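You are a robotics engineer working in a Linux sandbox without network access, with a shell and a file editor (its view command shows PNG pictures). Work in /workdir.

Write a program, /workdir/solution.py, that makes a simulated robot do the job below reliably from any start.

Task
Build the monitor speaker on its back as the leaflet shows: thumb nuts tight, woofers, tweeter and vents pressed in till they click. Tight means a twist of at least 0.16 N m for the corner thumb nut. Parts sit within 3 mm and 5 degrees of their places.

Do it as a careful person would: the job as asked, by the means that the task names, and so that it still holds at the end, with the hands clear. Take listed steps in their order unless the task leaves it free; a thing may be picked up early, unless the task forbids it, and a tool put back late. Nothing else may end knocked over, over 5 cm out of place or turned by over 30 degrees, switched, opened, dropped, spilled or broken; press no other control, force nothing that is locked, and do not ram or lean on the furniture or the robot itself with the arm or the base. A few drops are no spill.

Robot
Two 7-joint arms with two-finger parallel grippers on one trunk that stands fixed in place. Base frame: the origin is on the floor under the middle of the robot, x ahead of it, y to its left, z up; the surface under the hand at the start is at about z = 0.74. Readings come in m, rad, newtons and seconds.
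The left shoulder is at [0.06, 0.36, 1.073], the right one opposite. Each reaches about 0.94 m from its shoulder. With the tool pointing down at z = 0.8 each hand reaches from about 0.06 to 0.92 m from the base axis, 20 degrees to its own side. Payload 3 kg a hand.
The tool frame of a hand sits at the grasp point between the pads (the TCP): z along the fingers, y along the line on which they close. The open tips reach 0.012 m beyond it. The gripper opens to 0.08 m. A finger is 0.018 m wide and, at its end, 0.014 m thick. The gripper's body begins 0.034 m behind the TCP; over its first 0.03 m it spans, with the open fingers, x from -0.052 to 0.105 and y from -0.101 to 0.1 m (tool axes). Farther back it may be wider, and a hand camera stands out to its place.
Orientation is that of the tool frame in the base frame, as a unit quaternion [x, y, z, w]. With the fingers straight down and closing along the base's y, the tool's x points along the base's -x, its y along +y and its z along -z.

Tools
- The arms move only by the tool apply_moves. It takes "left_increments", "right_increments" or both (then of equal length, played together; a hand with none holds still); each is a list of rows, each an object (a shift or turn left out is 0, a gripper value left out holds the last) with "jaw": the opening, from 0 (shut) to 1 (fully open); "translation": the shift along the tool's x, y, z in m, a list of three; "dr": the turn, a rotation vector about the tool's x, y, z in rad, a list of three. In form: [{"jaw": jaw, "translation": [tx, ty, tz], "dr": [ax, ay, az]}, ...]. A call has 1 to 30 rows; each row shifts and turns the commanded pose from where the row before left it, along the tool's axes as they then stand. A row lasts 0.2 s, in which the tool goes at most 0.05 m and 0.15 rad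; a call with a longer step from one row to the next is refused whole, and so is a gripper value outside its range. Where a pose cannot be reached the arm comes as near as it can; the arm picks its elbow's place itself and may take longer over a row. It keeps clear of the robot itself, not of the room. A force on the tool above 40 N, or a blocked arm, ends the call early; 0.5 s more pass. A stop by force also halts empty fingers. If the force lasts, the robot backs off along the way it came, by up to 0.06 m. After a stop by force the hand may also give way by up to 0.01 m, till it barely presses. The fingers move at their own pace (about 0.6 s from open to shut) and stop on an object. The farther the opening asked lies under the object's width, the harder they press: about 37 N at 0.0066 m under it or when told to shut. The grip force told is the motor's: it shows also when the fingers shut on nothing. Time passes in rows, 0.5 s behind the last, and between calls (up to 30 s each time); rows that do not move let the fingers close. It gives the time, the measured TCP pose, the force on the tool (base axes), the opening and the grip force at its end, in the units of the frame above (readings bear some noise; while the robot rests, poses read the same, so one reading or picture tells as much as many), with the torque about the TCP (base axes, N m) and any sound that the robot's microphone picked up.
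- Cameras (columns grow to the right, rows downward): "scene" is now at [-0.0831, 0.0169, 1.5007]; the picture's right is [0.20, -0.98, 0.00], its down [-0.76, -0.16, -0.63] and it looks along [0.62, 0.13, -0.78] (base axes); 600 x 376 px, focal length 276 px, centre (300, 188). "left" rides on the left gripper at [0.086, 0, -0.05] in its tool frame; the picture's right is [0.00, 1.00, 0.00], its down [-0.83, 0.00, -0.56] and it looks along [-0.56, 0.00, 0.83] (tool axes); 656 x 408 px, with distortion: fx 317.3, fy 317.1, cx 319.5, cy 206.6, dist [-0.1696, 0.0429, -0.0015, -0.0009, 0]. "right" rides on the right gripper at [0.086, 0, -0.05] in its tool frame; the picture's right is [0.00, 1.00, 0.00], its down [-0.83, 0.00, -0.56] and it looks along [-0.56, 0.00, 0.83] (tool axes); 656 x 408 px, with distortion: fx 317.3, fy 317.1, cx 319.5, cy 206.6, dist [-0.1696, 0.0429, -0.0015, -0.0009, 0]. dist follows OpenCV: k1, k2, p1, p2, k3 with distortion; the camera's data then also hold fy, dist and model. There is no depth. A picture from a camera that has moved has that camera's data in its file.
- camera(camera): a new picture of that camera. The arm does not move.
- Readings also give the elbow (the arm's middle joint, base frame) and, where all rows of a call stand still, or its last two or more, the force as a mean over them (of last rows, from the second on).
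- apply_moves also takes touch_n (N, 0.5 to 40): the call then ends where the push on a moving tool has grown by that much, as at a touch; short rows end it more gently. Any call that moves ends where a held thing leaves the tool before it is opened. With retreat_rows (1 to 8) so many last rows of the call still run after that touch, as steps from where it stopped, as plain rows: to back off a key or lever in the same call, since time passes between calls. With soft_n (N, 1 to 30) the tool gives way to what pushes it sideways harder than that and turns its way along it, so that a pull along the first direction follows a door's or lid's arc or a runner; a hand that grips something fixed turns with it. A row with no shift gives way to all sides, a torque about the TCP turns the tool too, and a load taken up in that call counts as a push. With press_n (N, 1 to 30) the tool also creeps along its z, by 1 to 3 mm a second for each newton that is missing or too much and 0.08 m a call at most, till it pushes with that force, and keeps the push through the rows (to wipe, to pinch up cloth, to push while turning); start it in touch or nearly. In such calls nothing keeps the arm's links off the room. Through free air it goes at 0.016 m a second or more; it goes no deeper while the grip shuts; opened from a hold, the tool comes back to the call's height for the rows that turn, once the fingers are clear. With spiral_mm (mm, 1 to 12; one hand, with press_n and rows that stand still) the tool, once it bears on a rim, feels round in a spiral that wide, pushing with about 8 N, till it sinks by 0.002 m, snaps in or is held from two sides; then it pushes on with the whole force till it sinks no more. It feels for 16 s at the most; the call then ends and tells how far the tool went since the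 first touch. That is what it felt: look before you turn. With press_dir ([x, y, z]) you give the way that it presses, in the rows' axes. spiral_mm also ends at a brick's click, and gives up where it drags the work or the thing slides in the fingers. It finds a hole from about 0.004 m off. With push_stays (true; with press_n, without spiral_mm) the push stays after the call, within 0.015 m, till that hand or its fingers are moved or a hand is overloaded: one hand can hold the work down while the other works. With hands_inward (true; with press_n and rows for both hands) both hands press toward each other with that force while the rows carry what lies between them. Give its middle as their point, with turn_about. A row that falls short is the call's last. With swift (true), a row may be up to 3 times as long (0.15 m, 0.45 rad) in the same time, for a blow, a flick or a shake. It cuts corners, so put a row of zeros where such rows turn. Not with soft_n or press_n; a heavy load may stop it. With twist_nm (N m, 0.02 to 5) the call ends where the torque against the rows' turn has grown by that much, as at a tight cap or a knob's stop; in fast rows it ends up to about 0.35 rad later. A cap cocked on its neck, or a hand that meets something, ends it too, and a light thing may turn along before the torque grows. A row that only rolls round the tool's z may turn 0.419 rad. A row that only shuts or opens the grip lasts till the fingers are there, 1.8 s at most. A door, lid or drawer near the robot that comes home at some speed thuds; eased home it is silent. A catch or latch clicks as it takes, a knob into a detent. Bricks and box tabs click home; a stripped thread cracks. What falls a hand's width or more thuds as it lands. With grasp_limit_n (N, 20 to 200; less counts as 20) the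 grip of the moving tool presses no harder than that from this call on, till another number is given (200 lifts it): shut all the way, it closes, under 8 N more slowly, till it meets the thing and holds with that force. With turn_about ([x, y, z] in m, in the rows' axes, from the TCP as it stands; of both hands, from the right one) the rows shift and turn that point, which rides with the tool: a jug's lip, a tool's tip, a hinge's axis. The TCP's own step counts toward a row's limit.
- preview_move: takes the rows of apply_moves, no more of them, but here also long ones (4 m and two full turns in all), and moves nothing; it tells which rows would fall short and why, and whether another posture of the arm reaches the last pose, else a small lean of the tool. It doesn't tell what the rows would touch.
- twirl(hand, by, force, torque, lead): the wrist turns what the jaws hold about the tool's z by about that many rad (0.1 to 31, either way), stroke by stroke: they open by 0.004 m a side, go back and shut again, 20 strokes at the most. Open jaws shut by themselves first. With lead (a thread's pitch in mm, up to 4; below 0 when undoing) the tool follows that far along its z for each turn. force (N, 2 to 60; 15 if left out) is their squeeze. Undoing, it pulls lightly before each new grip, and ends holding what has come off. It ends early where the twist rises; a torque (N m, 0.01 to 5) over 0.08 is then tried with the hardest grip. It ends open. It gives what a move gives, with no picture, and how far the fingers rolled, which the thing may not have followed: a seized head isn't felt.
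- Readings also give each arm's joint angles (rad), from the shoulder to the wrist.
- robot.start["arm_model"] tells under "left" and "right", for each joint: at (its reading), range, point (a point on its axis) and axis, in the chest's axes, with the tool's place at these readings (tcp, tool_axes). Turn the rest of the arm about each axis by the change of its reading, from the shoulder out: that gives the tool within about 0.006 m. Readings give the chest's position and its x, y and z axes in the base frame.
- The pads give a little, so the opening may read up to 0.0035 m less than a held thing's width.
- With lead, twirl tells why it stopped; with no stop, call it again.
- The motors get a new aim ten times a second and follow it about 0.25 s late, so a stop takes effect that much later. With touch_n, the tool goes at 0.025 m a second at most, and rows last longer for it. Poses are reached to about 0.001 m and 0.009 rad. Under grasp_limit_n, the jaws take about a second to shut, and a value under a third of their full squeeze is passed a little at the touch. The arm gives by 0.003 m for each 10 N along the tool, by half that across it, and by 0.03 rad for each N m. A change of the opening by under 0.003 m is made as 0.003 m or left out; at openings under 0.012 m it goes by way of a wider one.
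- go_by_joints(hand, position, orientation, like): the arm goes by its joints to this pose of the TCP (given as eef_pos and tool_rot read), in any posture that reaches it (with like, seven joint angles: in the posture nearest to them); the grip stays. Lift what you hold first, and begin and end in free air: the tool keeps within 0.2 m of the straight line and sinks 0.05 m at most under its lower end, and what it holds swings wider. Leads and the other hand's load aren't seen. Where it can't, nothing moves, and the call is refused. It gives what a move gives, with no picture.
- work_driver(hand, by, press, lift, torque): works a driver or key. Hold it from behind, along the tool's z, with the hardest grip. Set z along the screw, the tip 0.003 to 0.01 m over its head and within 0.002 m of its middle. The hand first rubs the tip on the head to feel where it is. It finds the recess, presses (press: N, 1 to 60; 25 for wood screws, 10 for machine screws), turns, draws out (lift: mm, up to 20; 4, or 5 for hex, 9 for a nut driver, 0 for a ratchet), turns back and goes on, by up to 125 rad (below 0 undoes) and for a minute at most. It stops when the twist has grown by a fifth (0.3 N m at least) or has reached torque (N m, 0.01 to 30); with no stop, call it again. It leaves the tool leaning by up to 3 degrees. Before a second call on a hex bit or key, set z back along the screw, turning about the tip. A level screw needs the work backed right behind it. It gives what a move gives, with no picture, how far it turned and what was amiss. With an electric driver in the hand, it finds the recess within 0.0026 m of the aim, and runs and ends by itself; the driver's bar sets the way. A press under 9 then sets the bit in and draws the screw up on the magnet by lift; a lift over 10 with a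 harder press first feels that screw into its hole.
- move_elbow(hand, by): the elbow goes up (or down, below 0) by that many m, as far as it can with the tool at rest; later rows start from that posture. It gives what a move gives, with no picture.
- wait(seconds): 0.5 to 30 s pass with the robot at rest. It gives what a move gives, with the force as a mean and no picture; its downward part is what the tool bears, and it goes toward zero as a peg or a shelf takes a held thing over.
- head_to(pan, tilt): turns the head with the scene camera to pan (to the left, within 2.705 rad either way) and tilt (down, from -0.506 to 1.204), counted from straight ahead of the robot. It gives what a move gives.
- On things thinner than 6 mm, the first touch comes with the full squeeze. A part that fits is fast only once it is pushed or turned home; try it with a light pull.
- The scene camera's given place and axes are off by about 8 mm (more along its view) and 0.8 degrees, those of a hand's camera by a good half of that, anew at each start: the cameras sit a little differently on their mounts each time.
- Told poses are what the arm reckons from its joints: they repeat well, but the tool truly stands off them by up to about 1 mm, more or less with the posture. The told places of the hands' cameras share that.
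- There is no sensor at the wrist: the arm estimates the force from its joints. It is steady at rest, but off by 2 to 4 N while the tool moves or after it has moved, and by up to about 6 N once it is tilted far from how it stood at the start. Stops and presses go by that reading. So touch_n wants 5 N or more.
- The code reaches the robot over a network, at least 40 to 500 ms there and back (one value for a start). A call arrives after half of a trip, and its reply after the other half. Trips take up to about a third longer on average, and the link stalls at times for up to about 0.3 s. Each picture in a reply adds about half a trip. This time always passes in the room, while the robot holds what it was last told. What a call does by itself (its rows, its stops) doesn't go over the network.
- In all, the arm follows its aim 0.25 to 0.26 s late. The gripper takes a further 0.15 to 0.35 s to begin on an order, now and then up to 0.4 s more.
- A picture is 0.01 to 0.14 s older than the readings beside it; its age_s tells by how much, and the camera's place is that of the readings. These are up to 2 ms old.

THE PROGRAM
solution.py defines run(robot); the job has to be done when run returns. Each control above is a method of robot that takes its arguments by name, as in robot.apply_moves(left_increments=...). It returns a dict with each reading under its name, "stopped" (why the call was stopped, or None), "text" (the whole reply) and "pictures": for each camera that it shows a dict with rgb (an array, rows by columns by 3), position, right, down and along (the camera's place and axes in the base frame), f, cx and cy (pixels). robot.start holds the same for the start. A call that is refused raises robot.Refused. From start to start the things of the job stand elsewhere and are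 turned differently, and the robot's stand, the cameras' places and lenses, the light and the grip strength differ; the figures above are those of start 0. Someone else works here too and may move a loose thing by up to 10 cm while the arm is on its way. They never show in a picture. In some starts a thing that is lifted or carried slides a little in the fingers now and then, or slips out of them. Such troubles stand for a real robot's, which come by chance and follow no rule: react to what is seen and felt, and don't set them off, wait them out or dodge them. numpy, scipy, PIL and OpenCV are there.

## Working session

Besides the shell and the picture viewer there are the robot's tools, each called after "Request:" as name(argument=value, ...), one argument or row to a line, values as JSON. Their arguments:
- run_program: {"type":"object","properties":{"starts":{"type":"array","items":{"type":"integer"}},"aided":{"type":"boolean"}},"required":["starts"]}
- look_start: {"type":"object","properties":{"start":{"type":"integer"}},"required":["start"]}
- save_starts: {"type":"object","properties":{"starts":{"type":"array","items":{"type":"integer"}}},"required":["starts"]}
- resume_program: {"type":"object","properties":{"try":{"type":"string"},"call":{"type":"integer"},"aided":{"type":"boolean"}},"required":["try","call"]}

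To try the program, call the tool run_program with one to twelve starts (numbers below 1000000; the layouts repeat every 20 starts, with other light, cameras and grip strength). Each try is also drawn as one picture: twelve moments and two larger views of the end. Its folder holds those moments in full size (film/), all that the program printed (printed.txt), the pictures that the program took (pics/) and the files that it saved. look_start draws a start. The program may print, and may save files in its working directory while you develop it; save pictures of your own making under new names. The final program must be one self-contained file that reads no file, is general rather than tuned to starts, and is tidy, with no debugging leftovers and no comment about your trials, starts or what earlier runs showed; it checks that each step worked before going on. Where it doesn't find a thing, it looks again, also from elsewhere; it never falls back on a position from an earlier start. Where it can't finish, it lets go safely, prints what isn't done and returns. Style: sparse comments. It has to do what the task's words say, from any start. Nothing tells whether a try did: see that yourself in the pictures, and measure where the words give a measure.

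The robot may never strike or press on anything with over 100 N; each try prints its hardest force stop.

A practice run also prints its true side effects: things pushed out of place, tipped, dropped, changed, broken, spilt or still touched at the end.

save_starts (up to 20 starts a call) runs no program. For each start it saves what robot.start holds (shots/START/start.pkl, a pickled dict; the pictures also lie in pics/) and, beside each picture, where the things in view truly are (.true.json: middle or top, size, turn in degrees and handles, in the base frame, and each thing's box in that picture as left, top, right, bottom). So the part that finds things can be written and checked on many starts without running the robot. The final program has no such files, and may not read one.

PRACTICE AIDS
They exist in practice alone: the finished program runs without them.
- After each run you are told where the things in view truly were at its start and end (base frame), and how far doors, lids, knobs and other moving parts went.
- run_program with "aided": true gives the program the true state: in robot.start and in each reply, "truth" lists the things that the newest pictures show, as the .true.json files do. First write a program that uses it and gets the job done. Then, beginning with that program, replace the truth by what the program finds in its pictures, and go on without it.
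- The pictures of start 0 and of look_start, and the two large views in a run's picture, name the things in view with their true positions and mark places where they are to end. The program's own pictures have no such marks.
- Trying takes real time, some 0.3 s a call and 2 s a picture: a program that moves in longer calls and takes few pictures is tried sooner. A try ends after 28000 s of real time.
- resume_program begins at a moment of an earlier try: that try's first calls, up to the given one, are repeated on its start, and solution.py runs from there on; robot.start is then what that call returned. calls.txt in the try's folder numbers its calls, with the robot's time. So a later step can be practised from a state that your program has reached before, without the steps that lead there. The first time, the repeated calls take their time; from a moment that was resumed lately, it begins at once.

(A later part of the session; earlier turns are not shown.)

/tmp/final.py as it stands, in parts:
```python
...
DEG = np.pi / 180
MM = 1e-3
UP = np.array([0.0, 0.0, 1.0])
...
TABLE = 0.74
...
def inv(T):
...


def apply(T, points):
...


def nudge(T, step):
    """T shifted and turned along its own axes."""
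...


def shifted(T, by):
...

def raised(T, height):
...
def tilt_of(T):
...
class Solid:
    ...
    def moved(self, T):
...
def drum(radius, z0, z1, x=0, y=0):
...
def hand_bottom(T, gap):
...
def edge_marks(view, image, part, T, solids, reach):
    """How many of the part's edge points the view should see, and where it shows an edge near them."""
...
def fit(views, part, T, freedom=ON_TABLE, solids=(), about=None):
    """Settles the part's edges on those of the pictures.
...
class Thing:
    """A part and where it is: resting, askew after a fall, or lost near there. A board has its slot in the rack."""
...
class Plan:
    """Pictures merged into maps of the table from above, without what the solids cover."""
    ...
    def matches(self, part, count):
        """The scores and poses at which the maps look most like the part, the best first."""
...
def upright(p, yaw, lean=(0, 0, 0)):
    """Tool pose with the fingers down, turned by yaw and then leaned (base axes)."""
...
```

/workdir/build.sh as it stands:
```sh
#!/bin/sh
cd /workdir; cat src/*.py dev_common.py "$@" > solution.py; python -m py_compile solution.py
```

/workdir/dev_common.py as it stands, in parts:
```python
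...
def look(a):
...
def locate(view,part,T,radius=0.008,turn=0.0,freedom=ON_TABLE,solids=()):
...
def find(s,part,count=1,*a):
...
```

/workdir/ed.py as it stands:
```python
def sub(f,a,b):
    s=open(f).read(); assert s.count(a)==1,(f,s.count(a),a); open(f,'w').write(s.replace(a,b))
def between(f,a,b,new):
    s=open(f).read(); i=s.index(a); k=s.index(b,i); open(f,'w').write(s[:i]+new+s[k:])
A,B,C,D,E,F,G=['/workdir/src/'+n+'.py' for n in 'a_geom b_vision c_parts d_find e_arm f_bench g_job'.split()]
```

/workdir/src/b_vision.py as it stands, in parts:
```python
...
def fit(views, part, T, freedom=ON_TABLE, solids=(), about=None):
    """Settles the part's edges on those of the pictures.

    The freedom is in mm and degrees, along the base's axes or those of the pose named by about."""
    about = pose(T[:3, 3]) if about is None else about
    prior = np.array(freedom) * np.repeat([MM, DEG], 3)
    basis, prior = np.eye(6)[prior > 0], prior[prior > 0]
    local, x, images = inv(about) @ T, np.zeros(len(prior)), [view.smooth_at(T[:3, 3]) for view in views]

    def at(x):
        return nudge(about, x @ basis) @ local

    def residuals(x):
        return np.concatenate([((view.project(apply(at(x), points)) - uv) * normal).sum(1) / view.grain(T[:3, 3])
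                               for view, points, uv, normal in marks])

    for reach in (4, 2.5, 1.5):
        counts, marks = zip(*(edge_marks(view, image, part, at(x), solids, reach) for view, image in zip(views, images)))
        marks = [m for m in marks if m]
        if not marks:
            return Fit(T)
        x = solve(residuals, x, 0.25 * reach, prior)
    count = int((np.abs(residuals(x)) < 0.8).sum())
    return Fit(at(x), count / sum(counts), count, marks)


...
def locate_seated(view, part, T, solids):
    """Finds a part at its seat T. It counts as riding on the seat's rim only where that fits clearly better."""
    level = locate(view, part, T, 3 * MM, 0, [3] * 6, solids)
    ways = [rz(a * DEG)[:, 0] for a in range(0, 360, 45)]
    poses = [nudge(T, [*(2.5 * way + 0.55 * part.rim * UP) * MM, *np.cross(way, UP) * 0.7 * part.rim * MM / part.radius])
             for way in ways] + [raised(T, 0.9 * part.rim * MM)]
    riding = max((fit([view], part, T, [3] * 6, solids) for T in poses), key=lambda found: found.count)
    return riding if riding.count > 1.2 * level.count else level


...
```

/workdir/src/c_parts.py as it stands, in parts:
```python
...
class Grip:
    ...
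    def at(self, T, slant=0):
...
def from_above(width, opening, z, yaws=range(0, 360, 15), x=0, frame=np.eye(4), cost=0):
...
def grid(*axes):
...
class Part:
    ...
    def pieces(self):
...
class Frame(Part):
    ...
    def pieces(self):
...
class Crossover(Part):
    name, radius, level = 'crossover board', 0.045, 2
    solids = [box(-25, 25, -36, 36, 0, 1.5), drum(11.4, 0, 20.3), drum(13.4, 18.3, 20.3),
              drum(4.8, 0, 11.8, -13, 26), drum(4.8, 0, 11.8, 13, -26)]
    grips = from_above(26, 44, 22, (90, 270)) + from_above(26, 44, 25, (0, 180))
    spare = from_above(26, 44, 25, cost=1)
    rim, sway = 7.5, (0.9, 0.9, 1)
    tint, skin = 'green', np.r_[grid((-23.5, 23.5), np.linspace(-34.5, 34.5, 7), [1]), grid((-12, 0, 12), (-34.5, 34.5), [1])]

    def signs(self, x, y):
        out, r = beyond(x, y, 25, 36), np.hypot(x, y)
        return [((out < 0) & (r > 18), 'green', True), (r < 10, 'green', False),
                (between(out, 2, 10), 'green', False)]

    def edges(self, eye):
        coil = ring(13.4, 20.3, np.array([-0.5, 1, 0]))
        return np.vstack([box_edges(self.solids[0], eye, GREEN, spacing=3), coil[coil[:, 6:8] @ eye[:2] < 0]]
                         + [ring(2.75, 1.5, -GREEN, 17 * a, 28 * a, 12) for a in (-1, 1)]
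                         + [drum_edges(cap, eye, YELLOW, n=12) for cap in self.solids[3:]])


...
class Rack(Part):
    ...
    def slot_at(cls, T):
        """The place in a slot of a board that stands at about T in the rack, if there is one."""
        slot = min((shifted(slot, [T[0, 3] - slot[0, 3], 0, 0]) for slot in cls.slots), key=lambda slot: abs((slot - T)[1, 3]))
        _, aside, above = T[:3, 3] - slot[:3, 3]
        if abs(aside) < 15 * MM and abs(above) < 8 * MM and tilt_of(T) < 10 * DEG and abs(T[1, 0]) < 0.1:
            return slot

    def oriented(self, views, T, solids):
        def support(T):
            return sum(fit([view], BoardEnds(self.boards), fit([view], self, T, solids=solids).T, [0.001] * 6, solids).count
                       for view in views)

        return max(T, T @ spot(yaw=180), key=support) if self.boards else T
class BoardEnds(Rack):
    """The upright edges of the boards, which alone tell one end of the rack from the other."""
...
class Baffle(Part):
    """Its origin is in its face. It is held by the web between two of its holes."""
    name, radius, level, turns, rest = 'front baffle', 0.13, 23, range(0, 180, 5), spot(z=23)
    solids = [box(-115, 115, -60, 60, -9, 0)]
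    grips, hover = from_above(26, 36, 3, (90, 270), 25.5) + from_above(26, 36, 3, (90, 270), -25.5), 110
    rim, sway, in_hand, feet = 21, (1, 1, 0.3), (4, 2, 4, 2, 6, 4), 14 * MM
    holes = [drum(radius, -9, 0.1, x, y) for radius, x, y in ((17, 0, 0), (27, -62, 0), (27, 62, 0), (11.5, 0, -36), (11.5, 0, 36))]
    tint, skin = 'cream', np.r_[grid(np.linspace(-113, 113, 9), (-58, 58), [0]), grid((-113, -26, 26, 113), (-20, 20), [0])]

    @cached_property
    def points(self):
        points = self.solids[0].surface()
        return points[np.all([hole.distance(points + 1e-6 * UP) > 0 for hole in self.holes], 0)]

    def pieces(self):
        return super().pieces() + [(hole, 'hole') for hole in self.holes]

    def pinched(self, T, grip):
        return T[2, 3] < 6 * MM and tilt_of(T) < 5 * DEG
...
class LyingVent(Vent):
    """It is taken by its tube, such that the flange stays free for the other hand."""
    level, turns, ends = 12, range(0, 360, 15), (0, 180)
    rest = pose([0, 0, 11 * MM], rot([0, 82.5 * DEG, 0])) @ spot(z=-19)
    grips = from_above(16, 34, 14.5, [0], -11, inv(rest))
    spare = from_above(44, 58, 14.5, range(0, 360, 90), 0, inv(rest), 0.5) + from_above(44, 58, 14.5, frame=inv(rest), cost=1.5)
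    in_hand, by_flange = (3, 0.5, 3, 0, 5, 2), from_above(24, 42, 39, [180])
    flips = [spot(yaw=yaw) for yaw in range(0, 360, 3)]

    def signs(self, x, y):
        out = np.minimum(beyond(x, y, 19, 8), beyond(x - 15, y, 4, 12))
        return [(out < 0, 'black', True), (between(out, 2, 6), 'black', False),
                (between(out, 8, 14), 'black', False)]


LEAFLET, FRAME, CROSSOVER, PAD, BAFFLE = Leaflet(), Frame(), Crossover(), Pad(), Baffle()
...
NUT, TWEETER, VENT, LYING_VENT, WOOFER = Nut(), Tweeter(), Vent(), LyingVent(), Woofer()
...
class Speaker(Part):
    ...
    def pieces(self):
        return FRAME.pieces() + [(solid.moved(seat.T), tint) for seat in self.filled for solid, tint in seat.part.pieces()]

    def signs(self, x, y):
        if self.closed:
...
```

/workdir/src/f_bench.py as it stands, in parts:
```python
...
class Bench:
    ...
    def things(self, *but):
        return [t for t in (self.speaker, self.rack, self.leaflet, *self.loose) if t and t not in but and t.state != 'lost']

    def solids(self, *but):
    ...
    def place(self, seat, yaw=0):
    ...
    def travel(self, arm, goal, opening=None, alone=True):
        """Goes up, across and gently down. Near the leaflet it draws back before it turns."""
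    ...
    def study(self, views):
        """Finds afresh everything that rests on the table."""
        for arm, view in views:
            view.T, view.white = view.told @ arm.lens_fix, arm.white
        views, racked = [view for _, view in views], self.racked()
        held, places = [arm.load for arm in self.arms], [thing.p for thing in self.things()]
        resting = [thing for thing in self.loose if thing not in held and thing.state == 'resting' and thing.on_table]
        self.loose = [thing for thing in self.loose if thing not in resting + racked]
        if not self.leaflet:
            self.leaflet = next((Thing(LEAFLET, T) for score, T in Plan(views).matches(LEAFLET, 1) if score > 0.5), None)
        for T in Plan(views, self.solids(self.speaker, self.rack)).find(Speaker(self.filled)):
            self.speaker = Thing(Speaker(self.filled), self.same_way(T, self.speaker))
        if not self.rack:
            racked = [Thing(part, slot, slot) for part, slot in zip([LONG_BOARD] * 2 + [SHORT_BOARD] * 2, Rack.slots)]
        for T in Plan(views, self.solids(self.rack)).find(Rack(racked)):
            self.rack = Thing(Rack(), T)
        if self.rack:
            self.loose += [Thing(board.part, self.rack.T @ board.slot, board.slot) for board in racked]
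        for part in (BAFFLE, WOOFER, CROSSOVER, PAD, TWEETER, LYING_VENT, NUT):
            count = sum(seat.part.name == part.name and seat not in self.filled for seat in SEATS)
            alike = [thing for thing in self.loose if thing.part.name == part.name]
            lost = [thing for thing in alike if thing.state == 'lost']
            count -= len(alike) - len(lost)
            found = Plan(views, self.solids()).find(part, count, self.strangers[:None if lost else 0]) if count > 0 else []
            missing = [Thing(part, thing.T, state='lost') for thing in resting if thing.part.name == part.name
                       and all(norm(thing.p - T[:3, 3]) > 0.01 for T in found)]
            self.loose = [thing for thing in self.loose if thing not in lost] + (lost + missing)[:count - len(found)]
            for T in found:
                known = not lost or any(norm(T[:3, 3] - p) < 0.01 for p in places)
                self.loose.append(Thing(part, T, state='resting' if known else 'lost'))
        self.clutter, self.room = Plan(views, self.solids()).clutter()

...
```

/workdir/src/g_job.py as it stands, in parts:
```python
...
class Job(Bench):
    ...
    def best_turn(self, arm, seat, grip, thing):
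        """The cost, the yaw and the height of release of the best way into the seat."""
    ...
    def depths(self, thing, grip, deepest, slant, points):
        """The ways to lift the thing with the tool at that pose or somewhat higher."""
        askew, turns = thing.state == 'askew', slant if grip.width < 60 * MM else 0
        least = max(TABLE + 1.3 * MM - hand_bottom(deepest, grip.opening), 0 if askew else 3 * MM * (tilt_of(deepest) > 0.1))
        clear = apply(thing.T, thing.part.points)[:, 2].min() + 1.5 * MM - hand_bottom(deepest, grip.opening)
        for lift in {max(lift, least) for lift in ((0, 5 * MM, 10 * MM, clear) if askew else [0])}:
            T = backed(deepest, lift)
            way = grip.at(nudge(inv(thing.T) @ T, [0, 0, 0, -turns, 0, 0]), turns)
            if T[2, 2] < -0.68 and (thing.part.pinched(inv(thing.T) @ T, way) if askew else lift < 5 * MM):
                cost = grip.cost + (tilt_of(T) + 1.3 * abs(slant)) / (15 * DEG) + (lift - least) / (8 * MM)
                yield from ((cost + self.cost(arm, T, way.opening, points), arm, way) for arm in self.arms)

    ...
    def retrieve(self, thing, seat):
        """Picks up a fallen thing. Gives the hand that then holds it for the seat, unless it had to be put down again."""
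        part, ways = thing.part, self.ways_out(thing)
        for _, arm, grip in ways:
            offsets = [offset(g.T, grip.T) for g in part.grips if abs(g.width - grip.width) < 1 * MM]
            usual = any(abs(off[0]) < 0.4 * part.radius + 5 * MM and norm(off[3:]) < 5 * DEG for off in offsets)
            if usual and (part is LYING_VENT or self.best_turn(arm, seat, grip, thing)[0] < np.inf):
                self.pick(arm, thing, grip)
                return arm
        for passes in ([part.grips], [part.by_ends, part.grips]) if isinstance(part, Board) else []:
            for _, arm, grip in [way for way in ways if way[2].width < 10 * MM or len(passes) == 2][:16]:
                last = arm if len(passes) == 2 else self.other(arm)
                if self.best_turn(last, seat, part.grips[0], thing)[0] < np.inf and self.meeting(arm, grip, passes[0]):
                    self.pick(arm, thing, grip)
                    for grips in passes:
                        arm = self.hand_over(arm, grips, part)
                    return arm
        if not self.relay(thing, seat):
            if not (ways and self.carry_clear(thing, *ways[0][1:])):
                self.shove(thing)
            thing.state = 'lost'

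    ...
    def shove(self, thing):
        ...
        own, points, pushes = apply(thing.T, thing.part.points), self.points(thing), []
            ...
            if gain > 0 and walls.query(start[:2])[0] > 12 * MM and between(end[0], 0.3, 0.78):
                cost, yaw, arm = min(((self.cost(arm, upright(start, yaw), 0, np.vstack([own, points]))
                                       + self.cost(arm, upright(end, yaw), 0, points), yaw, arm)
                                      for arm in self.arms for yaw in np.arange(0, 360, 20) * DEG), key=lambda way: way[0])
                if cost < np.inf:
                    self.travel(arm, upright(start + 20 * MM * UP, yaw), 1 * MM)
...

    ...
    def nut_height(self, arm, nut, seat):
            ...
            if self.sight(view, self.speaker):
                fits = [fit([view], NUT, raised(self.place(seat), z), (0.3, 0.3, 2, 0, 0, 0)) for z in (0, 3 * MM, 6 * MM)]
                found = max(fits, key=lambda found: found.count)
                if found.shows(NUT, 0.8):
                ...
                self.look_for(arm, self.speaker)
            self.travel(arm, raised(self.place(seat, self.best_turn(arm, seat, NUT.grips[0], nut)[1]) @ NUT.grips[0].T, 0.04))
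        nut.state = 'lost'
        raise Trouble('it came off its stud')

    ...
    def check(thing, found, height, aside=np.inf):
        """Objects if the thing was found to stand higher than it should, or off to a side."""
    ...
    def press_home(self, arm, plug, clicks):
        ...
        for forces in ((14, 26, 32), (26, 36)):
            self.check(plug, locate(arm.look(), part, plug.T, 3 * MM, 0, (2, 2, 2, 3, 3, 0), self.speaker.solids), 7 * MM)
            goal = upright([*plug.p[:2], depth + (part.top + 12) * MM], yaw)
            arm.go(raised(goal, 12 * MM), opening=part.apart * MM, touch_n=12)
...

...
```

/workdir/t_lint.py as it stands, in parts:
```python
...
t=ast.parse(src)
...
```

```bash
cd /workdir && cat src/d_find.py; sed -n 250,280p src/g_job.py
```

```text
# ---------------------------------------------------------------- finding things

def ramp(value, zero, one):
    return np.clip((value - zero) / (one - zero), 0, 1)


def tints_of(colours):
    """How far each pixel has each tint."""
    r, g, b = np.log(np.maximum(colours, 0.02)).astype(np.float32).transpose(2, 0, 1)
    light, warm, green = (r + g + b) / 3, r - b, g - (r + b) / 2
    grey = ramp(np.abs(warm), 0.4, 0.2) * ramp(green, 0.25, 0.12)
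    paper = cv2.blur(light + 2 * np.clip(warm, -0.2, 0.2), (5, 1))
    detail = cv2.blur(np.abs(light - cv2.GaussianBlur(light, (0, 0), 3)), (9, 9))
    return {
        'step': ramp(np.roll(paper, -2, 0) - np.roll(paper, 2, 0), 0.02, 0.15),
        'print': ramp(detail, 0.015, 0.05),
        'slate': grey * ramp(light, -0.25, -0.45),
        'black': cv2.morphologyEx(grey * ramp(light, -0.45, -0.75), cv2.MORPH_CLOSE, np.ones((5, 5))),
        'steel': grey * ramp(light, -0.6, -0.3) * ramp(warm, 0.15, 0.05),
        'bare': ramp(np.abs(warm), 0.2, 0.1) * ramp(np.abs(green), 0.2, 0.1)
        * ramp(light, -0.7, -0.5) * ramp(light, 0.45, 0.3),
        'pit': ramp(cv2.GaussianBlur(light, (0, 0), 2) - light, 0.03, 0.3),
        'felt': ramp(warm, 0.02, 0.09) * ramp(warm, 0.4, 0.3) * ramp(light, -0.25, -0.05),
        'cream': ramp(warm, 0.04, 0.12) * ramp(warm, 0.5, 0.35) * ramp(light, -0.05, 0.15),
        'wood': ramp(warm, 0.1, 0.3) * ramp(green, 0.35, 0.2) * np.maximum(ramp(light, 0.1, -0.1), warm > 0.5),
        'wool': ramp(warm, 0.04, 0.1) * ramp(warm, 0.4, 0.3) * ramp(light, -0.95, -0.7),
        'walnut': ramp(r - g, 0.08, 0.18) * ramp(green - 0.05 * warm, 0.08, 0.03) * ramp(light, 0, -0.25),
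        'green': ramp(green, 0.12, 0.28)}


def paint(mask, view, solid, value):
    """Fills the outline of the solid, with a margin."""
    points = Solid(solid.T, solid.half + 3 * MM, solid.round).surface(0.015)
    uv = view.project(points[(points - view.eye) @ view.T[:3, 2] > 0.02])
    if len(uv) > 2:
        cv2.fillConvexPoly(mask, cv2.convexHull(np.round(uv).astype(np.int32)), value)


def among(strangers, T, part):
    """Whether a part at T would lie where there have been other things from the start."""
    return (np.hypot(*(strangers[:, :2] - T[:2, 3]).T) < 0.4 * part.radius).sum() > 400 * part.radius - 3


class Thing:
    """A part and where it is: resting, askew after a fall, or lost near there. A board has its slot in the rack."""

    def __init__(self, part, T, slot=None, state='resting'):
        self.part, self.T, self.slot, self.state = part, T, slot, state
        self.origin = T[:2, 3]

    @property
    def p(self):
        return self.T[:3, 3]

    @property
    def body(self):
        return [solid.moved(self.T) for solid in self.part.body]

    @property
    def solids(self):
        return [solid.moved(self.T) for solid in self.part.solids]

    @property
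    def on_table(self):
        return (self.T @ inv(self.part.rest))[2, 3] < TABLE + 5 * MM

    def move(self, T, boards):
        self.T = T
        for board in boards:
            board.T = T @ board.slot


class Plan:
    """Pictures merged into maps of the table from above, without what the solids cover."""
    CELL, MIDDLE, HALF = 2 * MM, (0.6, 0), (0.4, 0.62)

    def __init__(self, views, solids=(), middle=MIDDLE, half=HALF):
        self.views, self.solids = views, list(solids)
        self.X, self.Y = np.meshgrid(*[m + np.arange(-h, h, self.CELL) for m, h in zip(middle, half)], indexing='ij')
        self.masks = [self.unblocked(view) for view in views]

    def unblocked(self, view):
        mask = np.ones(view.rgb.shape[:2], np.uint8)
        for solid in view.blockers + view.carried + self.solids:
            paint(mask, view, solid, 0)
        return mask

    def tints(self, level):
        """Which cells are seen at that height, and how far each of them has each tint."""
        points = np.dstack([self.X, self.Y, np.full(self.X.shape, TABLE + level * MM)])
        total, weights = np.zeros(points.shape), np.zeros(self.X.shape)
        for view, mask in zip(self.views, self.masks):
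            uv = view.project(points)
            seen = view.inside(uv) & (sample(mask, uv, cv2.INTER_NEAREST) > 0)
            weight = seen / ((points - view.eye) ** 2).sum(-1) ** 5
            total += sample(view.image(0.7), uv) * weight[..., None]
            weights += weight
        seen = weights > 0
        total[~seen], weights[~seen] = 1, 1
        return seen, tints_of(total / weights[..., None])

    def matches(self, part, count):
        """The scores and poses at which the maps look most like the part, the best first."""
        seen, tints = self.tints(part.level)
        n = int((part.radius + 0.035) / self.CELL)
        a, b = np.mgrid[-n:n + 1, -n:n + 1] * self.CELL / MM
        best, best_turn = np.zeros(self.X.shape), np.zeros(self.X.shape)
        for turn in np.array(part.turns) * DEG:
            c, s, score = np.cos(turn), np.sin(turn), 1
            for region, tint, has in part.signs(c * a + s * b, c * b - s * a):
                found = np.where(seen, tints[tint] if has else 1 - tints[tint], 0.3 if has else 0.85)
                score = score * cv2.filter2D(found.astype(np.float32), -1, region / np.float32(region.sum()))
            best_turn[score > best] = turn
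            best = np.maximum(best, score)
        matches, least = [], max(0.2, 0.45 * best.max())
        while len(matches) < count and best.max() > least:
            i = np.unravel_index(best.argmax(), best.shape)
            matches.append((best[i], flat(self.X[i], self.Y[i], TABLE, best_turn[i]) @ part.rest))
            best[np.hypot(self.X - self.X[i], self.Y - self.Y[i]) < max(0.025, part.radius / 2)] = 0
        return matches

    def find(self, part, count=1, strangers=np.zeros((0, 3))):
        """The poses, off the strangers, at which both the part's colours and its edges agree with the pictures."""
        found = []
        for score, T in self.matches(part, count + (2 if part.radius > 0.1 else 6)):
            if among(strangers, T, part):
                continue
            best = max((self.confirm(part, T @ inv(part.rest) @ spot(yaw=end) @ part.rest) for end in part.ends),
                       key=lambda f: f.share)
            if best.shows(part) and best.share * score ** 0.5 > 0.85 * part.least:
                found.append((best.share * score ** 0.5, best.T))
        poses = []
        for _, T in sorted(found, key=lambda f: -f[0]):
            if all(norm(T[:3, 3] - other[:3, 3]) > part.radius for other in poses):
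                poses.append(T)
        return [part.oriented(self.views, T, self.solids) for T in poses[:count]]

    def confirm(self, part, T):
        def sight(view):
            return len(placed_edges(view, part, T, self.solids)[0]) / norm(view.eye - T[:3, 3]) ** 1.5

        views = sorted(self.views, key=sight, reverse=True)[:2]
        turn = 1.2 * (part.turns[1] - part.turns[0]) * DEG if len(part.turns) > 1 else 0
        return max((locate(view, part, T, 0.005 + 0.12 * part.radius, turn, solids=self.solids) for view in views),
                   key=lambda f: f.share * f.count / (f.count + 15))

    def clutter(self):
        """Points on the tops of unknown things, and points of the table with the free room round each."""
        seen, tints = self.tints(12)
        other = cv2.morphologyEx((tints['bare'] < 0.5).astype(np.uint8), cv2.MORPH_OPEN, np.ones((3, 3))) > 0
        room = cv2.distanceTransform((seen & ~other).astype(np.uint8), cv2.DIST_L2, 5) * self.CELL
        tops = np.dstack([self.X, self.Y, np.full(self.X.shape, TABLE + 30 * MM)])
        return tops[::2, ::2][other[::2, ::2]], np.dstack([self.X, self.Y, room])[::10, ::10].reshape(-1, 3)


class Hunt:
    """Seeks a fallen part in any pose, by where its tint shows although nothing known has it there."""
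    ALIKE = {'wool': ('cream', 'walnut'), 'cream': ('wool',), 'steel': ('black', 'hole'), 'black': ('hole',)}

    def __init__(self, views, part, things, strangers):
        self.views, self.part, self.strangers = views, part, strangers
        self.solids = [solid for thing in things for solid in thing.solids]
        self.pieces = sorted(((solid.moved(thing.T), tint) for thing in things for solid, tint in thing.part.pieces()),
                             key=lambda piece: piece[0].T[2, 3] + piece[0].half[2])
        self.support = KDTree(np.vstack([apply(thing.T, thing.part.points) for thing in things] + [strangers]))
        self.maps = [self.maps_of(view) for view in views]
        self.middle = part.skin.mean(0)
        self.hull = part.points[ConvexHull(part.points, qhull_options='QJ').vertices]

    def maps_of(self, view):
        """For each pixel, how badly it suits a point on the part, and a point just beside it."""
        tints, own = tints_of(view.image(1)), self.part.tint
        off_table = (np.abs(view.ground() - Plan.MIDDLE) > Plan.HALF).any(-1)
        old = np.uint8(off_table | (tints['bare'] > 0.5) & (own == 'steel'))
        for uv in np.vstack([view.project(self.strangers - depth * UP) for depth in (0, 25 * MM)]):
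            cv2.circle(old, np.round(uv).astype(int).tolist(), 6, 1, -1)
        for solid, tint in self.pieces:
            paint(old, view, solid, int(tint in (None, own, *self.ALIKE.get(own, ()))))
        for solid in view.blockers:
            paint(old, view, solid, 2)
        tinted = tints[own] > 0.4
        fresh = np.uint8(tinted & (old == 0))
        far, deep = (cv2.distanceTransform(mask, cv2.DIST_L2, 5) for mask in (1 - fresh, fresh))
        on = (far / (far + 1.5) + far / (far + 20)) / 2
        on[tinted & (old == 1) | (old == 2)] = on[[0, -1]] = on[:, [0, -1]] = 0.3
        return on, deep / (deep + 3)

    def miss(self, p, turns):
        """How badly the poses, given by the part's middle and its turn, suit the pictures."""
        R, ways = turns.as_matrix(), ring(1, 0, ANY, n=8)[:, 6:8]
        skin = p[:, None] + (self.part.skin - self.middle) @ R.transpose(0, 2, 1)
        miss = 20 * np.maximum(TABLE - p[:, 2] - (R[:, 2] @ (self.hull - self.middle).T).min(1), 0)
        for view, (on, beside) in zip(self.views, self.maps):
            uv = view.project(skin)
            rim = np.take_along_axis(uv, (uv @ ways.T).argmax(1)[..., None], 1) + 3 * ways
            miss += (sample(on, uv).mean(1) + 0.4 * sample(beside, rim).mean(1)) / len(self.views)
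        return miss

    def guesses(self, middle, half, climbers=120, tries=12):
        """Poses improved from random ones by ever smaller random steps, the best first."""
        n = int(np.prod(half) * 6e5)
        p = np.random.uniform([*np.subtract(middle, half), TABLE], [*np.add(middle, half), TABLE + 0.13], (2 * n, 3))
        level = Rotation.from_rotvec(np.outer(np.random.rand(n), 360 * DEG * UP))
        turns = Rotation.concatenate([Rotation.random(n), level * Rotation.from_matrix(self.part.rest[:3, :3])])
        best = self.miss(p, turns).argsort()[:climbers]
        for size in np.geomspace(1, 0.03, 36):
            steps = size * np.random.randn(climbers, tries, 6) * (np.arange(tries) > 0)[:, None]
            steps, best = steps.reshape(-1, 6), best.repeat(tries)
            p, turns = p[best] + 0.012 * steps[:, :3], Rotation.from_rotvec(0.35 * steps[:, 3:]) * turns[best]
            miss = self.miss(p, turns)
            best = miss.reshape(climbers, tries).argmin(1) + tries * np.arange(climbers)
        return [pose(p[i], turns[i].as_matrix()) @ pose(-self.middle) for i in best[miss[best].argsort()]]

    def merit(self, found):
        """High where edges and tint bear the fit out, and the part lies on something but in nothing."""
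        points = apply(found.T, [self.middle, *self.part.points])
        afloat = min(points[:, 2].min() - TABLE - self.part.feet, self.support.query(points)[0].min())
        inside = points[:, 2] < TABLE - 3 * MM
        for solid, tint in self.pieces:
            depth = -solid.distance(points)
            inside = inside & (depth < 0) if tint == 'hole' else inside | (depth > 3 * MM)
        if inside[0] or self.part.radius < 0.04 and among(self.strangers, pose(points[0]), self.part):
            return 0
        miss = self.miss(apply(found.T, [self.middle]), Rotation.from_matrix(found.T[None, :3, :3]))[0]
        sound = min(ramp(afloat, 12 * MM, 5 * MM), ramp(inside.mean(), 0.06, 0.01))
        return found.share * found.count / (found.count + 40) * (1 - miss) * (1 + sound) / 2

    def refine(self, T):
        return fit(self.views, self.part, fit(self.views, self.part, T, [6] * 6, self.solids).T, [6] * 6, self.solids)

    def find(self, middle, half, likely=()):
        """The merit and the pose of the best fit within half of the middle, or at one of the likely poses."""
        part, tried, fits = self.part, [], [self.refine(T) for T in likely]
        for T in self.guesses(middle, half):
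            if len(tried) < 14 and all(tree.query(apply(T, self.hull))[0].max() > 5 * MM for tree in tried):
                tried.append(KDTree(apply(T, part.points)))
                fits.append(self.refine(T))
        best = max(fits, key=self.merit)
        best = max(best, self.refine(best.T @ pose(self.middle, DOWN) @ pose(-self.middle)), key=self.merit)
        return self.merit(best), max((best.T @ flip for flip in part.flips), key=lambda T: (T @ inv(part.rest))[2, 2])
                                      for arm in self.arms for yaw in np.arange(0, 360, 20) * DEG), key=lambda way: way[0])
                if cost < np.inf:
                    self.travel(arm, upright(start + 20 * MM * UP, yaw), 1 * MM)
                    if arm.lower(upright(start, yaw)) < 2.5 * MM:
                        arm.move(upright(end, yaw), touch_n=12)
                    return arm.rise(30 * MM)

    def meeting(self, giver, held, grips):
        """The pose in which a hand best offers what it holds, and the grip by which the other takes it."""
        hand = np.vstack([solid.surface(0.008) for solid in HAND_BODY + fingers(held.width + 10 * MM)])
        best, choice = np.inf, None
        for grip in grips:
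            clear = min(hand_distance(nudge(grip.T, [0, 0, -back, 0, 0, 0]), grip.opening, apply(held.T, hand))
                        for back in (0, 0.03, 0.06))
            down, across = grip.T[:3, 2] + held.T[:3, 2], unit(grip.T[:3, 2] - held.T[:3, 2])
            if clear < 3 * MM or not 0.8 < norm(down) < 1.8:
                continue
            for heading in (0, -20, 20, -40, 40):
                way = rz(heading * DEG) @ [0, giver.sign, 0]
                R = np.c_[way, -UP, np.cross(UP, way)] @ np.array([across, unit(down), np.cross(across, unit(down))])
                T = pose([0.45, 0, 0.97] - R @ (held.T[:3, 3] + grip.T[:3, 3]) / 2, R)
                cost = giver.strain(T @ held.T) + self.other(giver).strain(T @ grip.T) + abs(heading) / 20 \
                    + grip.cost + 4 * ramp(clear, 25 * MM, 0) ** 2
                if cost < best:
                    best, choice = cost, (T @ held.T, grip)
        return choice

    def hand_over(self, giver, grips, part):
        """Passes a thing to the other hand, which takes it as that part by one of the grips."""
        taker, thing, meeting = self.other(giver), giver.load, self.meeting(giver, giver.grip, grips)
        if not meeting:
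```

```bash
cd /workdir && grep -l Traceback runs/*/log.txt | cut -d/ -f2 | cut -c1-3 | sort | uniq -c; python - <<'E'
from ed import *
sub(B,"""        counts, marks = zip(*(edge_marks(view, image, part, at(x), solids, reach) for view, image in zip(views, images)))
""","""        counts, marks = zip(*(edge_marks(*picture, part, at(x), solids, reach) for picture in zip(views, images)))
""")
sub(B,"""    poses = [nudge(T, [*(2.5 * way + 0.55 * part.rim * UP) * MM, *np.cross(way, UP) * 0.7 * part.rim * MM / part.radius])
             for way in ways] + [raised(T, 0.9 * part.rim * MM)]
""","""    rim = part.rim * MM
    poses = [nudge(T, [*(2.5 * MM * way + 0.55 * rim * UP), *np.cross(way, UP) * 0.7 * rim / part.radius])
             for way in ways] + [raised(T, 0.9 * rim)]
""")
sub(C,"""    tint, skin = 'green', np.r_[grid((-23.5, 23.5), np.linspace(-34.5, 34.5, 7), [1]), grid((-12, 0, 12), (-34.5, 34.5), [1])]
""","""    tint = 'green'
    skin = np.r_[grid((-23.5, 23.5), np.linspace(-34.5, 34.5, 7), [1]), grid((-12, 0, 12), (-34.5, 34.5), [1])]
""")
sub(C,"""        slot = min((shifted(slot, [T[0, 3] - slot[0, 3], 0, 0]) for slot in cls.slots), key=lambda slot: abs((slot - T)[1, 3]))
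""","""        slot = min(cls.slots, key=lambda slot: abs((slot - T)[1, 3]))
        slot = shifted(slot, [T[0, 3] - slot[0, 3], 0, 0])
""")
sub(C,"""            return sum(fit([view], BoardEnds(self.boards), fit([view], self, T, solids=solids).T, [0.001] * 6, solids).count
                       for view in views)
""","""            fits = ((view, fit([view], self, T, solids=solids).T) for view in views)
            return sum(fit([view], BoardEnds(self.boards), T, [0.001] * 6, solids).count for view, T in fits)
""")
sub(C,"""    holes = [drum(radius, -9, 0.1, x, y) for radius, x, y in ((17, 0, 0), (27, -62, 0), (27, 62, 0), (11.5, 0, -36), (11.5, 0, 36))]
    tint, skin = 'cream', np.r_[grid(np.linspace(-113, 113, 9), (-58, 58), [0]), grid((-113, -26, 26, 113), (-20, 20), [0])]
""","""    holes = [drum(radius, -9, 0.1, x, y)
             for radius, x, y in ((17, 0, 0), (27, -62, 0), (27, 62, 0), (11.5, 0, -36), (11.5, 0, 36))]
    tint = 'cream'
    skin = np.r_[grid(np.linspace(-113, 113, 9), (-58, 58), [0]), grid((-113, -26, 26, 113), (-20, 20), [0])]
""")
sub(C,"""    spare = from_above(44, 58, 14.5, range(0, 360, 90), 0, inv(rest), 0.5) + from_above(44, 58, 14.5, frame=inv(rest), cost=1.5)
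""","""    spare = (from_above(44, 58, 14.5, range(0, 360, 90), 0, inv(rest), 0.5)
             + from_above(44, 58, 14.5, frame=inv(rest), cost=1.5))
""")
sub(C,"""        return FRAME.pieces() + [(solid.moved(seat.T), tint) for seat in self.filled for solid, tint in seat.part.pieces()]
""","""        return FRAME.pieces() + [(solid.moved(seat.T), tint)
                                 for seat in self.filled for solid, tint in seat.part.pieces()]
""")
sub(F,"""        return [t for t in (self.speaker, self.rack, self.leaflet, *self.loose) if t and t not in but and t.state != 'lost']
""","""        known = self.speaker, self.rack, self.leaflet, *self.loose
        return [thing for thing in known if thing and thing not in but and thing.state != 'lost']
""")
sub(F,"""            self.leaflet = next((Thing(LEAFLET, T) for score, T in Plan(views).matches(LEAFLET, 1) if score > 0.5), None)
""","""            matches = Plan(views).matches(LEAFLET, 1)
            self.leaflet = next((Thing(LEAFLET, T) for score, T in matches if score > 0.5), None)
""")
sub(F,"""            found = Plan(views, self.solids()).find(part, count, self.strangers[:None if lost else 0]) if count > 0 else []
""","""            strangers = self.strangers[:None if lost else 0]
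            found = Plan(views, self.solids()).find(part, count, strangers) if count > 0 else []
""")
sub(G,"""        least = max(TABLE + 1.3 * MM - hand_bottom(deepest, grip.opening), 0 if askew else 3 * MM * (tilt_of(deepest) > 0.1))
        clear = apply(thing.T, thing.part.points)[:, 2].min() + 1.5 * MM - hand_bottom(deepest, grip.opening)
""","""        bottom = hand_bottom(deepest, grip.opening)
        least = max(TABLE + 1.3 * MM - bottom, 0 if askew else 3 * MM * (tilt_of(deepest) > 0.1))
        clear = apply(thing.T, thing.part.points)[:, 2].min() + 1.5 * MM - bottom
""")
sub(G,'''"""Picks up a fallen thing. Gives the hand that then holds it for the seat, unless it had to be put down again."""''','''"""Picks up a fallen thing. Gives the hand that then holds it for the seat, if any does."""''')
sub(G,"""                cost, yaw, arm = min(((self.cost(arm, upright(start, yaw), 0, np.vstack([own, points]))
                                       + self.cost(arm, upright(end, yaw), 0, points), yaw, arm)
                                      for arm in self.arms for yaw in np.arange(0, 360, 20) * DEG), key=lambda way: way[0])
""","""                ways = [(self.cost(arm, upright(start, yaw), 0, np.vstack([own, points]))
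                         + self.cost(arm, upright(end, yaw), 0, points), yaw, arm)
                        for arm in self.arms for yaw in np.arange(0, 360, 20) * DEG]
                cost, yaw, arm = min(ways, key=lambda way: way[0])
""")
sub(G,"""                fits = [fit([view], NUT, raised(self.place(seat), z), (0.3, 0.3, 2, 0, 0, 0)) for z in (0, 3 * MM, 6 * MM)]
""","""                fits = [fit([view], NUT, raised(self.place(seat), z * MM), (0.3, 0.3, 2, 0, 0, 0)) for z in (0, 3, 6)]
""")
sub(G,"""            self.travel(arm, raised(self.place(seat, self.best_turn(arm, seat, NUT.grips[0], nut)[1]) @ NUT.grips[0].T, 0.04))
""","""            _, yaw, _ = self.best_turn(arm, seat, NUT.grips[0], nut)
            self.travel(arm, raised(self.place(seat, yaw) @ NUT.grips[0].T, 0.04))
""")
sub(G,"""            self.check(plug, locate(arm.look(), part, plug.T, 3 * MM, 0, (2, 2, 2, 3, 3, 0), self.speaker.solids), 7 * MM)
""","""            found = locate(arm.look(), part, plug.T, 3 * MM, 0, (2, 2, 2, 3, 3, 0), self.speaker.solids)
            self.check(plug, found, 7 * MM)
""")
E
awk 'length>120{print FILENAME": "FNR": "length}' src/*.py; python t_lint.py | grep -v "unused arg"; ./build.sh; cp -r src src_bak_050
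```

```text
      1 027
      1 043
     12 045
unused def run 2359
```

Request:
run_program(
  starts=[200,201],
)

```text
start 200: the program ran to its end; ended at 1499 s after 697 calls; force stops 0; side effects: none; picture: runs/050_start200/film.png
truly, at the start (base frame, m): speaker frame middle [0.597, 0.145, 0.792], turned -88.0 degrees; crossover board middle [0.411, -0.139, 0.75], turned -90.0 degrees; damping pad middle [0.418, 0.45, 0.755], turned -132.0 degrees; damping pad middle [0.455, 0.349, 0.755], turned -44.0 degrees; long side board middle [0.612, 0.385, 0.783], turned -90.0 degrees; long side board middle [0.657, 0.385, 0.783], turned -90.0 degrees; short side board middle [0.567, 0.443, 0.783], turned -90.0 degrees; short side board middle [0.567, 0.327, 0.783], turned -90.0 degrees; front baffle middle [0.457, 0.13, 0.758], turned -90.0 degrees; corner thumb nut middle [0.552, -0.277, 0.747], turned 38.0 degrees; corner thumb nut middle [0.451, -0.292, 0.747], turned 34.0 degrees; corner thumb nut middle [0.367, 0.045, 0.747], turned 25.0 degrees; corner thumb nut middle [0.43, -0.037, 0.747], turned -29.0 degrees; tweeter middle [0.738, 0.262, 0.752], turned 12.0 degrees; bass vent middle [0.599, -0.017, 0.751], turned -67.0 degrees; bass vent middle [0.622, -0.183, 0.751], turned 139.0 degrees
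truly, at the end (base frame, m): speaker frame middle [0.599, 0.144, 0.792], turned -89.0 degrees; long side board middle [0.55, 0.144, 0.789], turned -89.0 degrees; short side board middle [0.598, 0.248, 0.789], turned 1.0 degrees; short side board middle [0.601, 0.041, 0.789], turned 1.0 degrees; front baffle middle [0.6, 0.144, 0.828], turned -89.0 degrees; corner thumb nut middle [0.552, 0.039, 0.84], turned 46.0 degrees; corner thumb nut middle [0.65, 0.041, 0.84], turned 39.0 degrees; corner thumb nut middle [0.647, 0.249, 0.84], turned -89.0 degrees; corner thumb nut middle [0.549, 0.247, 0.84], turned -61.0 degrees; tweeter middle [0.6, 0.144, 0.829], turned 89.0 degrees; bass vent middle [0.564, 0.144, 0.822], turned 16.0 degrees; bass vent middle [0.636, 0.145, 0.822], turned 13.0 degrees; woofer middle [0.601, 0.082, 0.822], turned -151.0 degrees; woofer middle [0.6, 0.206, 0.822], turned 85.0 degrees; top panel middle [0.42, -0.69, 0.758], turned -90.0 degrees; panel rest middle [0.42, -0.69, 0.747], turned -90.0 degrees
the speaker is built

start 201: the program ran to its end; ended at 1439 s after 664 calls; force stops 0; side effects: none; picture: runs/050_start201/film.png
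truly, at the start (base frame, m): speaker frame middle [0.623, 0.116, 0.792], turned -92.0 degrees; crossover board middle [0.49, -0.04, 0.75], turned -168.0 degrees; damping pad middle [0.409, 0.466, 0.755], turned -172.0 degrees; damping pad middle [0.414, 0.367, 0.755], turned -94.0 degrees; long side board middle [0.567, 0.388, 0.783], turned -66.0 degrees; long side board middle [0.609, 0.406, 0.783], turned -66.0 degrees; short side board middle [0.503, 0.423, 0.783], turned -66.0 degrees; short side board middle [0.549, 0.317, 0.783], turned -66.0 degrees; front baffle middle [0.457, 0.13, 0.758], turned -90.0 degrees; corner thumb nut middle [0.412, -0.183, 0.747], turned -137.0 degrees; corner thumb nut middle [0.45, -0.295, 0.747], turned -77.0 degrees; corner thumb nut middle [0.384, -0.118, 0.747], turned -84.0 degrees; corner thumb nut middle [0.452, -0.113, 0.747], turned 20.0 degrees; tweeter middle [0.736, -0.18, 0.752], turned 55.0 degrees; bass vent middle [0.663, -0.229, 0.751], turned -112.0 degrees; bass vent middle [0.567, -0.236, 0.751], turned -135.0 degrees
truly, at the end (base frame, m): speaker frame middle [0.623, 0.115, 0.792], turned -94.0 degrees; long side board middle [0.575, 0.119, 0.789], turned -94.0 degrees; short side board middle [0.631, 0.219, 0.789], turned -4.0 degrees; short side board middle [0.616, 0.012, 0.789], turned -4.0 degrees; front baffle middle [0.624, 0.115, 0.828], turned -95.0 degrees; corner thumb nut middle [0.664, 0.008, 0.84], turned -158.0 degrees; corner thumb nut middle [0.567, 0.015, 0.84], turned -75.0 degrees; corner thumb nut middle [0.583, 0.223, 0.84], turned -46.0 degrees; corner thumb nut middle [0.68, 0.215, 0.84], turned 24.0 degrees; tweeter middle [0.624, 0.115, 0.829], turned 77.0 degrees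; bass vent middle [0.588, 0.118, 0.822], turned -17.0 degrees; bass vent middle [0.66, 0.112, 0.822], turned 171.0 degrees; woofer middle [0.629, 0.177, 0.822], turned 178.0 degrees; woofer middle [0.619, 0.053, 0.822], turned -141.0 degrees; top panel middle [0.42, -0.69, 0.758], turned -90.0 degrees; panel rest middle [0.42, -0.69, 0.747], turned -90.0 degrees
the speaker is built
```

```bash
cd /workdir && python t_v6.py 050; cat sumd.sh; ./sumd.sh 050
```

```text
crossover board [('0', 2)]
damping pad [('', 4)]
long side board [('0', 4)]
short side board [('0', 4)]
front baffle [('0', 2)]
thumb nut [('0', 6), ('1', 2)]
tweeter [('0', 2)]
bass vent [('1', 2), ('0', 2)]
woofer [('0', 4)]
[]
#!/bin/sh
for r in runs/$1*; do echo $r; grep -n "PRINT\|^======\|^-- \(survey\|relay\|hand_over\)\|Traceback" $r/log.txt | grep -v "inspect\|slipped out" | sed 's/array//; s/PRINT //; s/  */ /g; s/====== \([0-9]*\) \([a-z ]*\).*/\n@\1 \2/; s/^[0-9]*://; s/-- \([a-z_]*\).*/\1/; s/hunt \(#[0-9]*\) [a-z ]*/\1 v/; s/merit //; s/not done.*/NOT DONE/' | tr '\n' ';' | sed 's/;;/\n/g'; echo; done
runs/050_start200
;@41 crossover board 
@63 damping pad 
@85 damping pad 
@105 long side board 
@137 long side board 
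@164 short side board 
@199 short side board 
@225 front baffle 
@247 thumb nut 
@301 thumb nut 
@360 thumb nut 
@415 thumb nut 
@470 tweeter 
@500 bass vent ;hand_over
@542 bass vent ;relay;hand_over
@611 woofer 
@644 woofer ;relay;the speaker is built;
runs/050_start201
;@41 crossover board 
@66 damping pad 
@91 damping pad 
@115 long side board 
@144 long side board 
@175 short side board 
@204 short side board 
@237 front baffle 
@263 thumb nut 
@314 thumb nut 
@368 thumb nut 
@419 thumb nut 
@475 tweeter 
@508 bass vent ;hand_over
@546 bass vent ;hand_over
@594 woofer 
@630 woofer ;the speaker is built;
```

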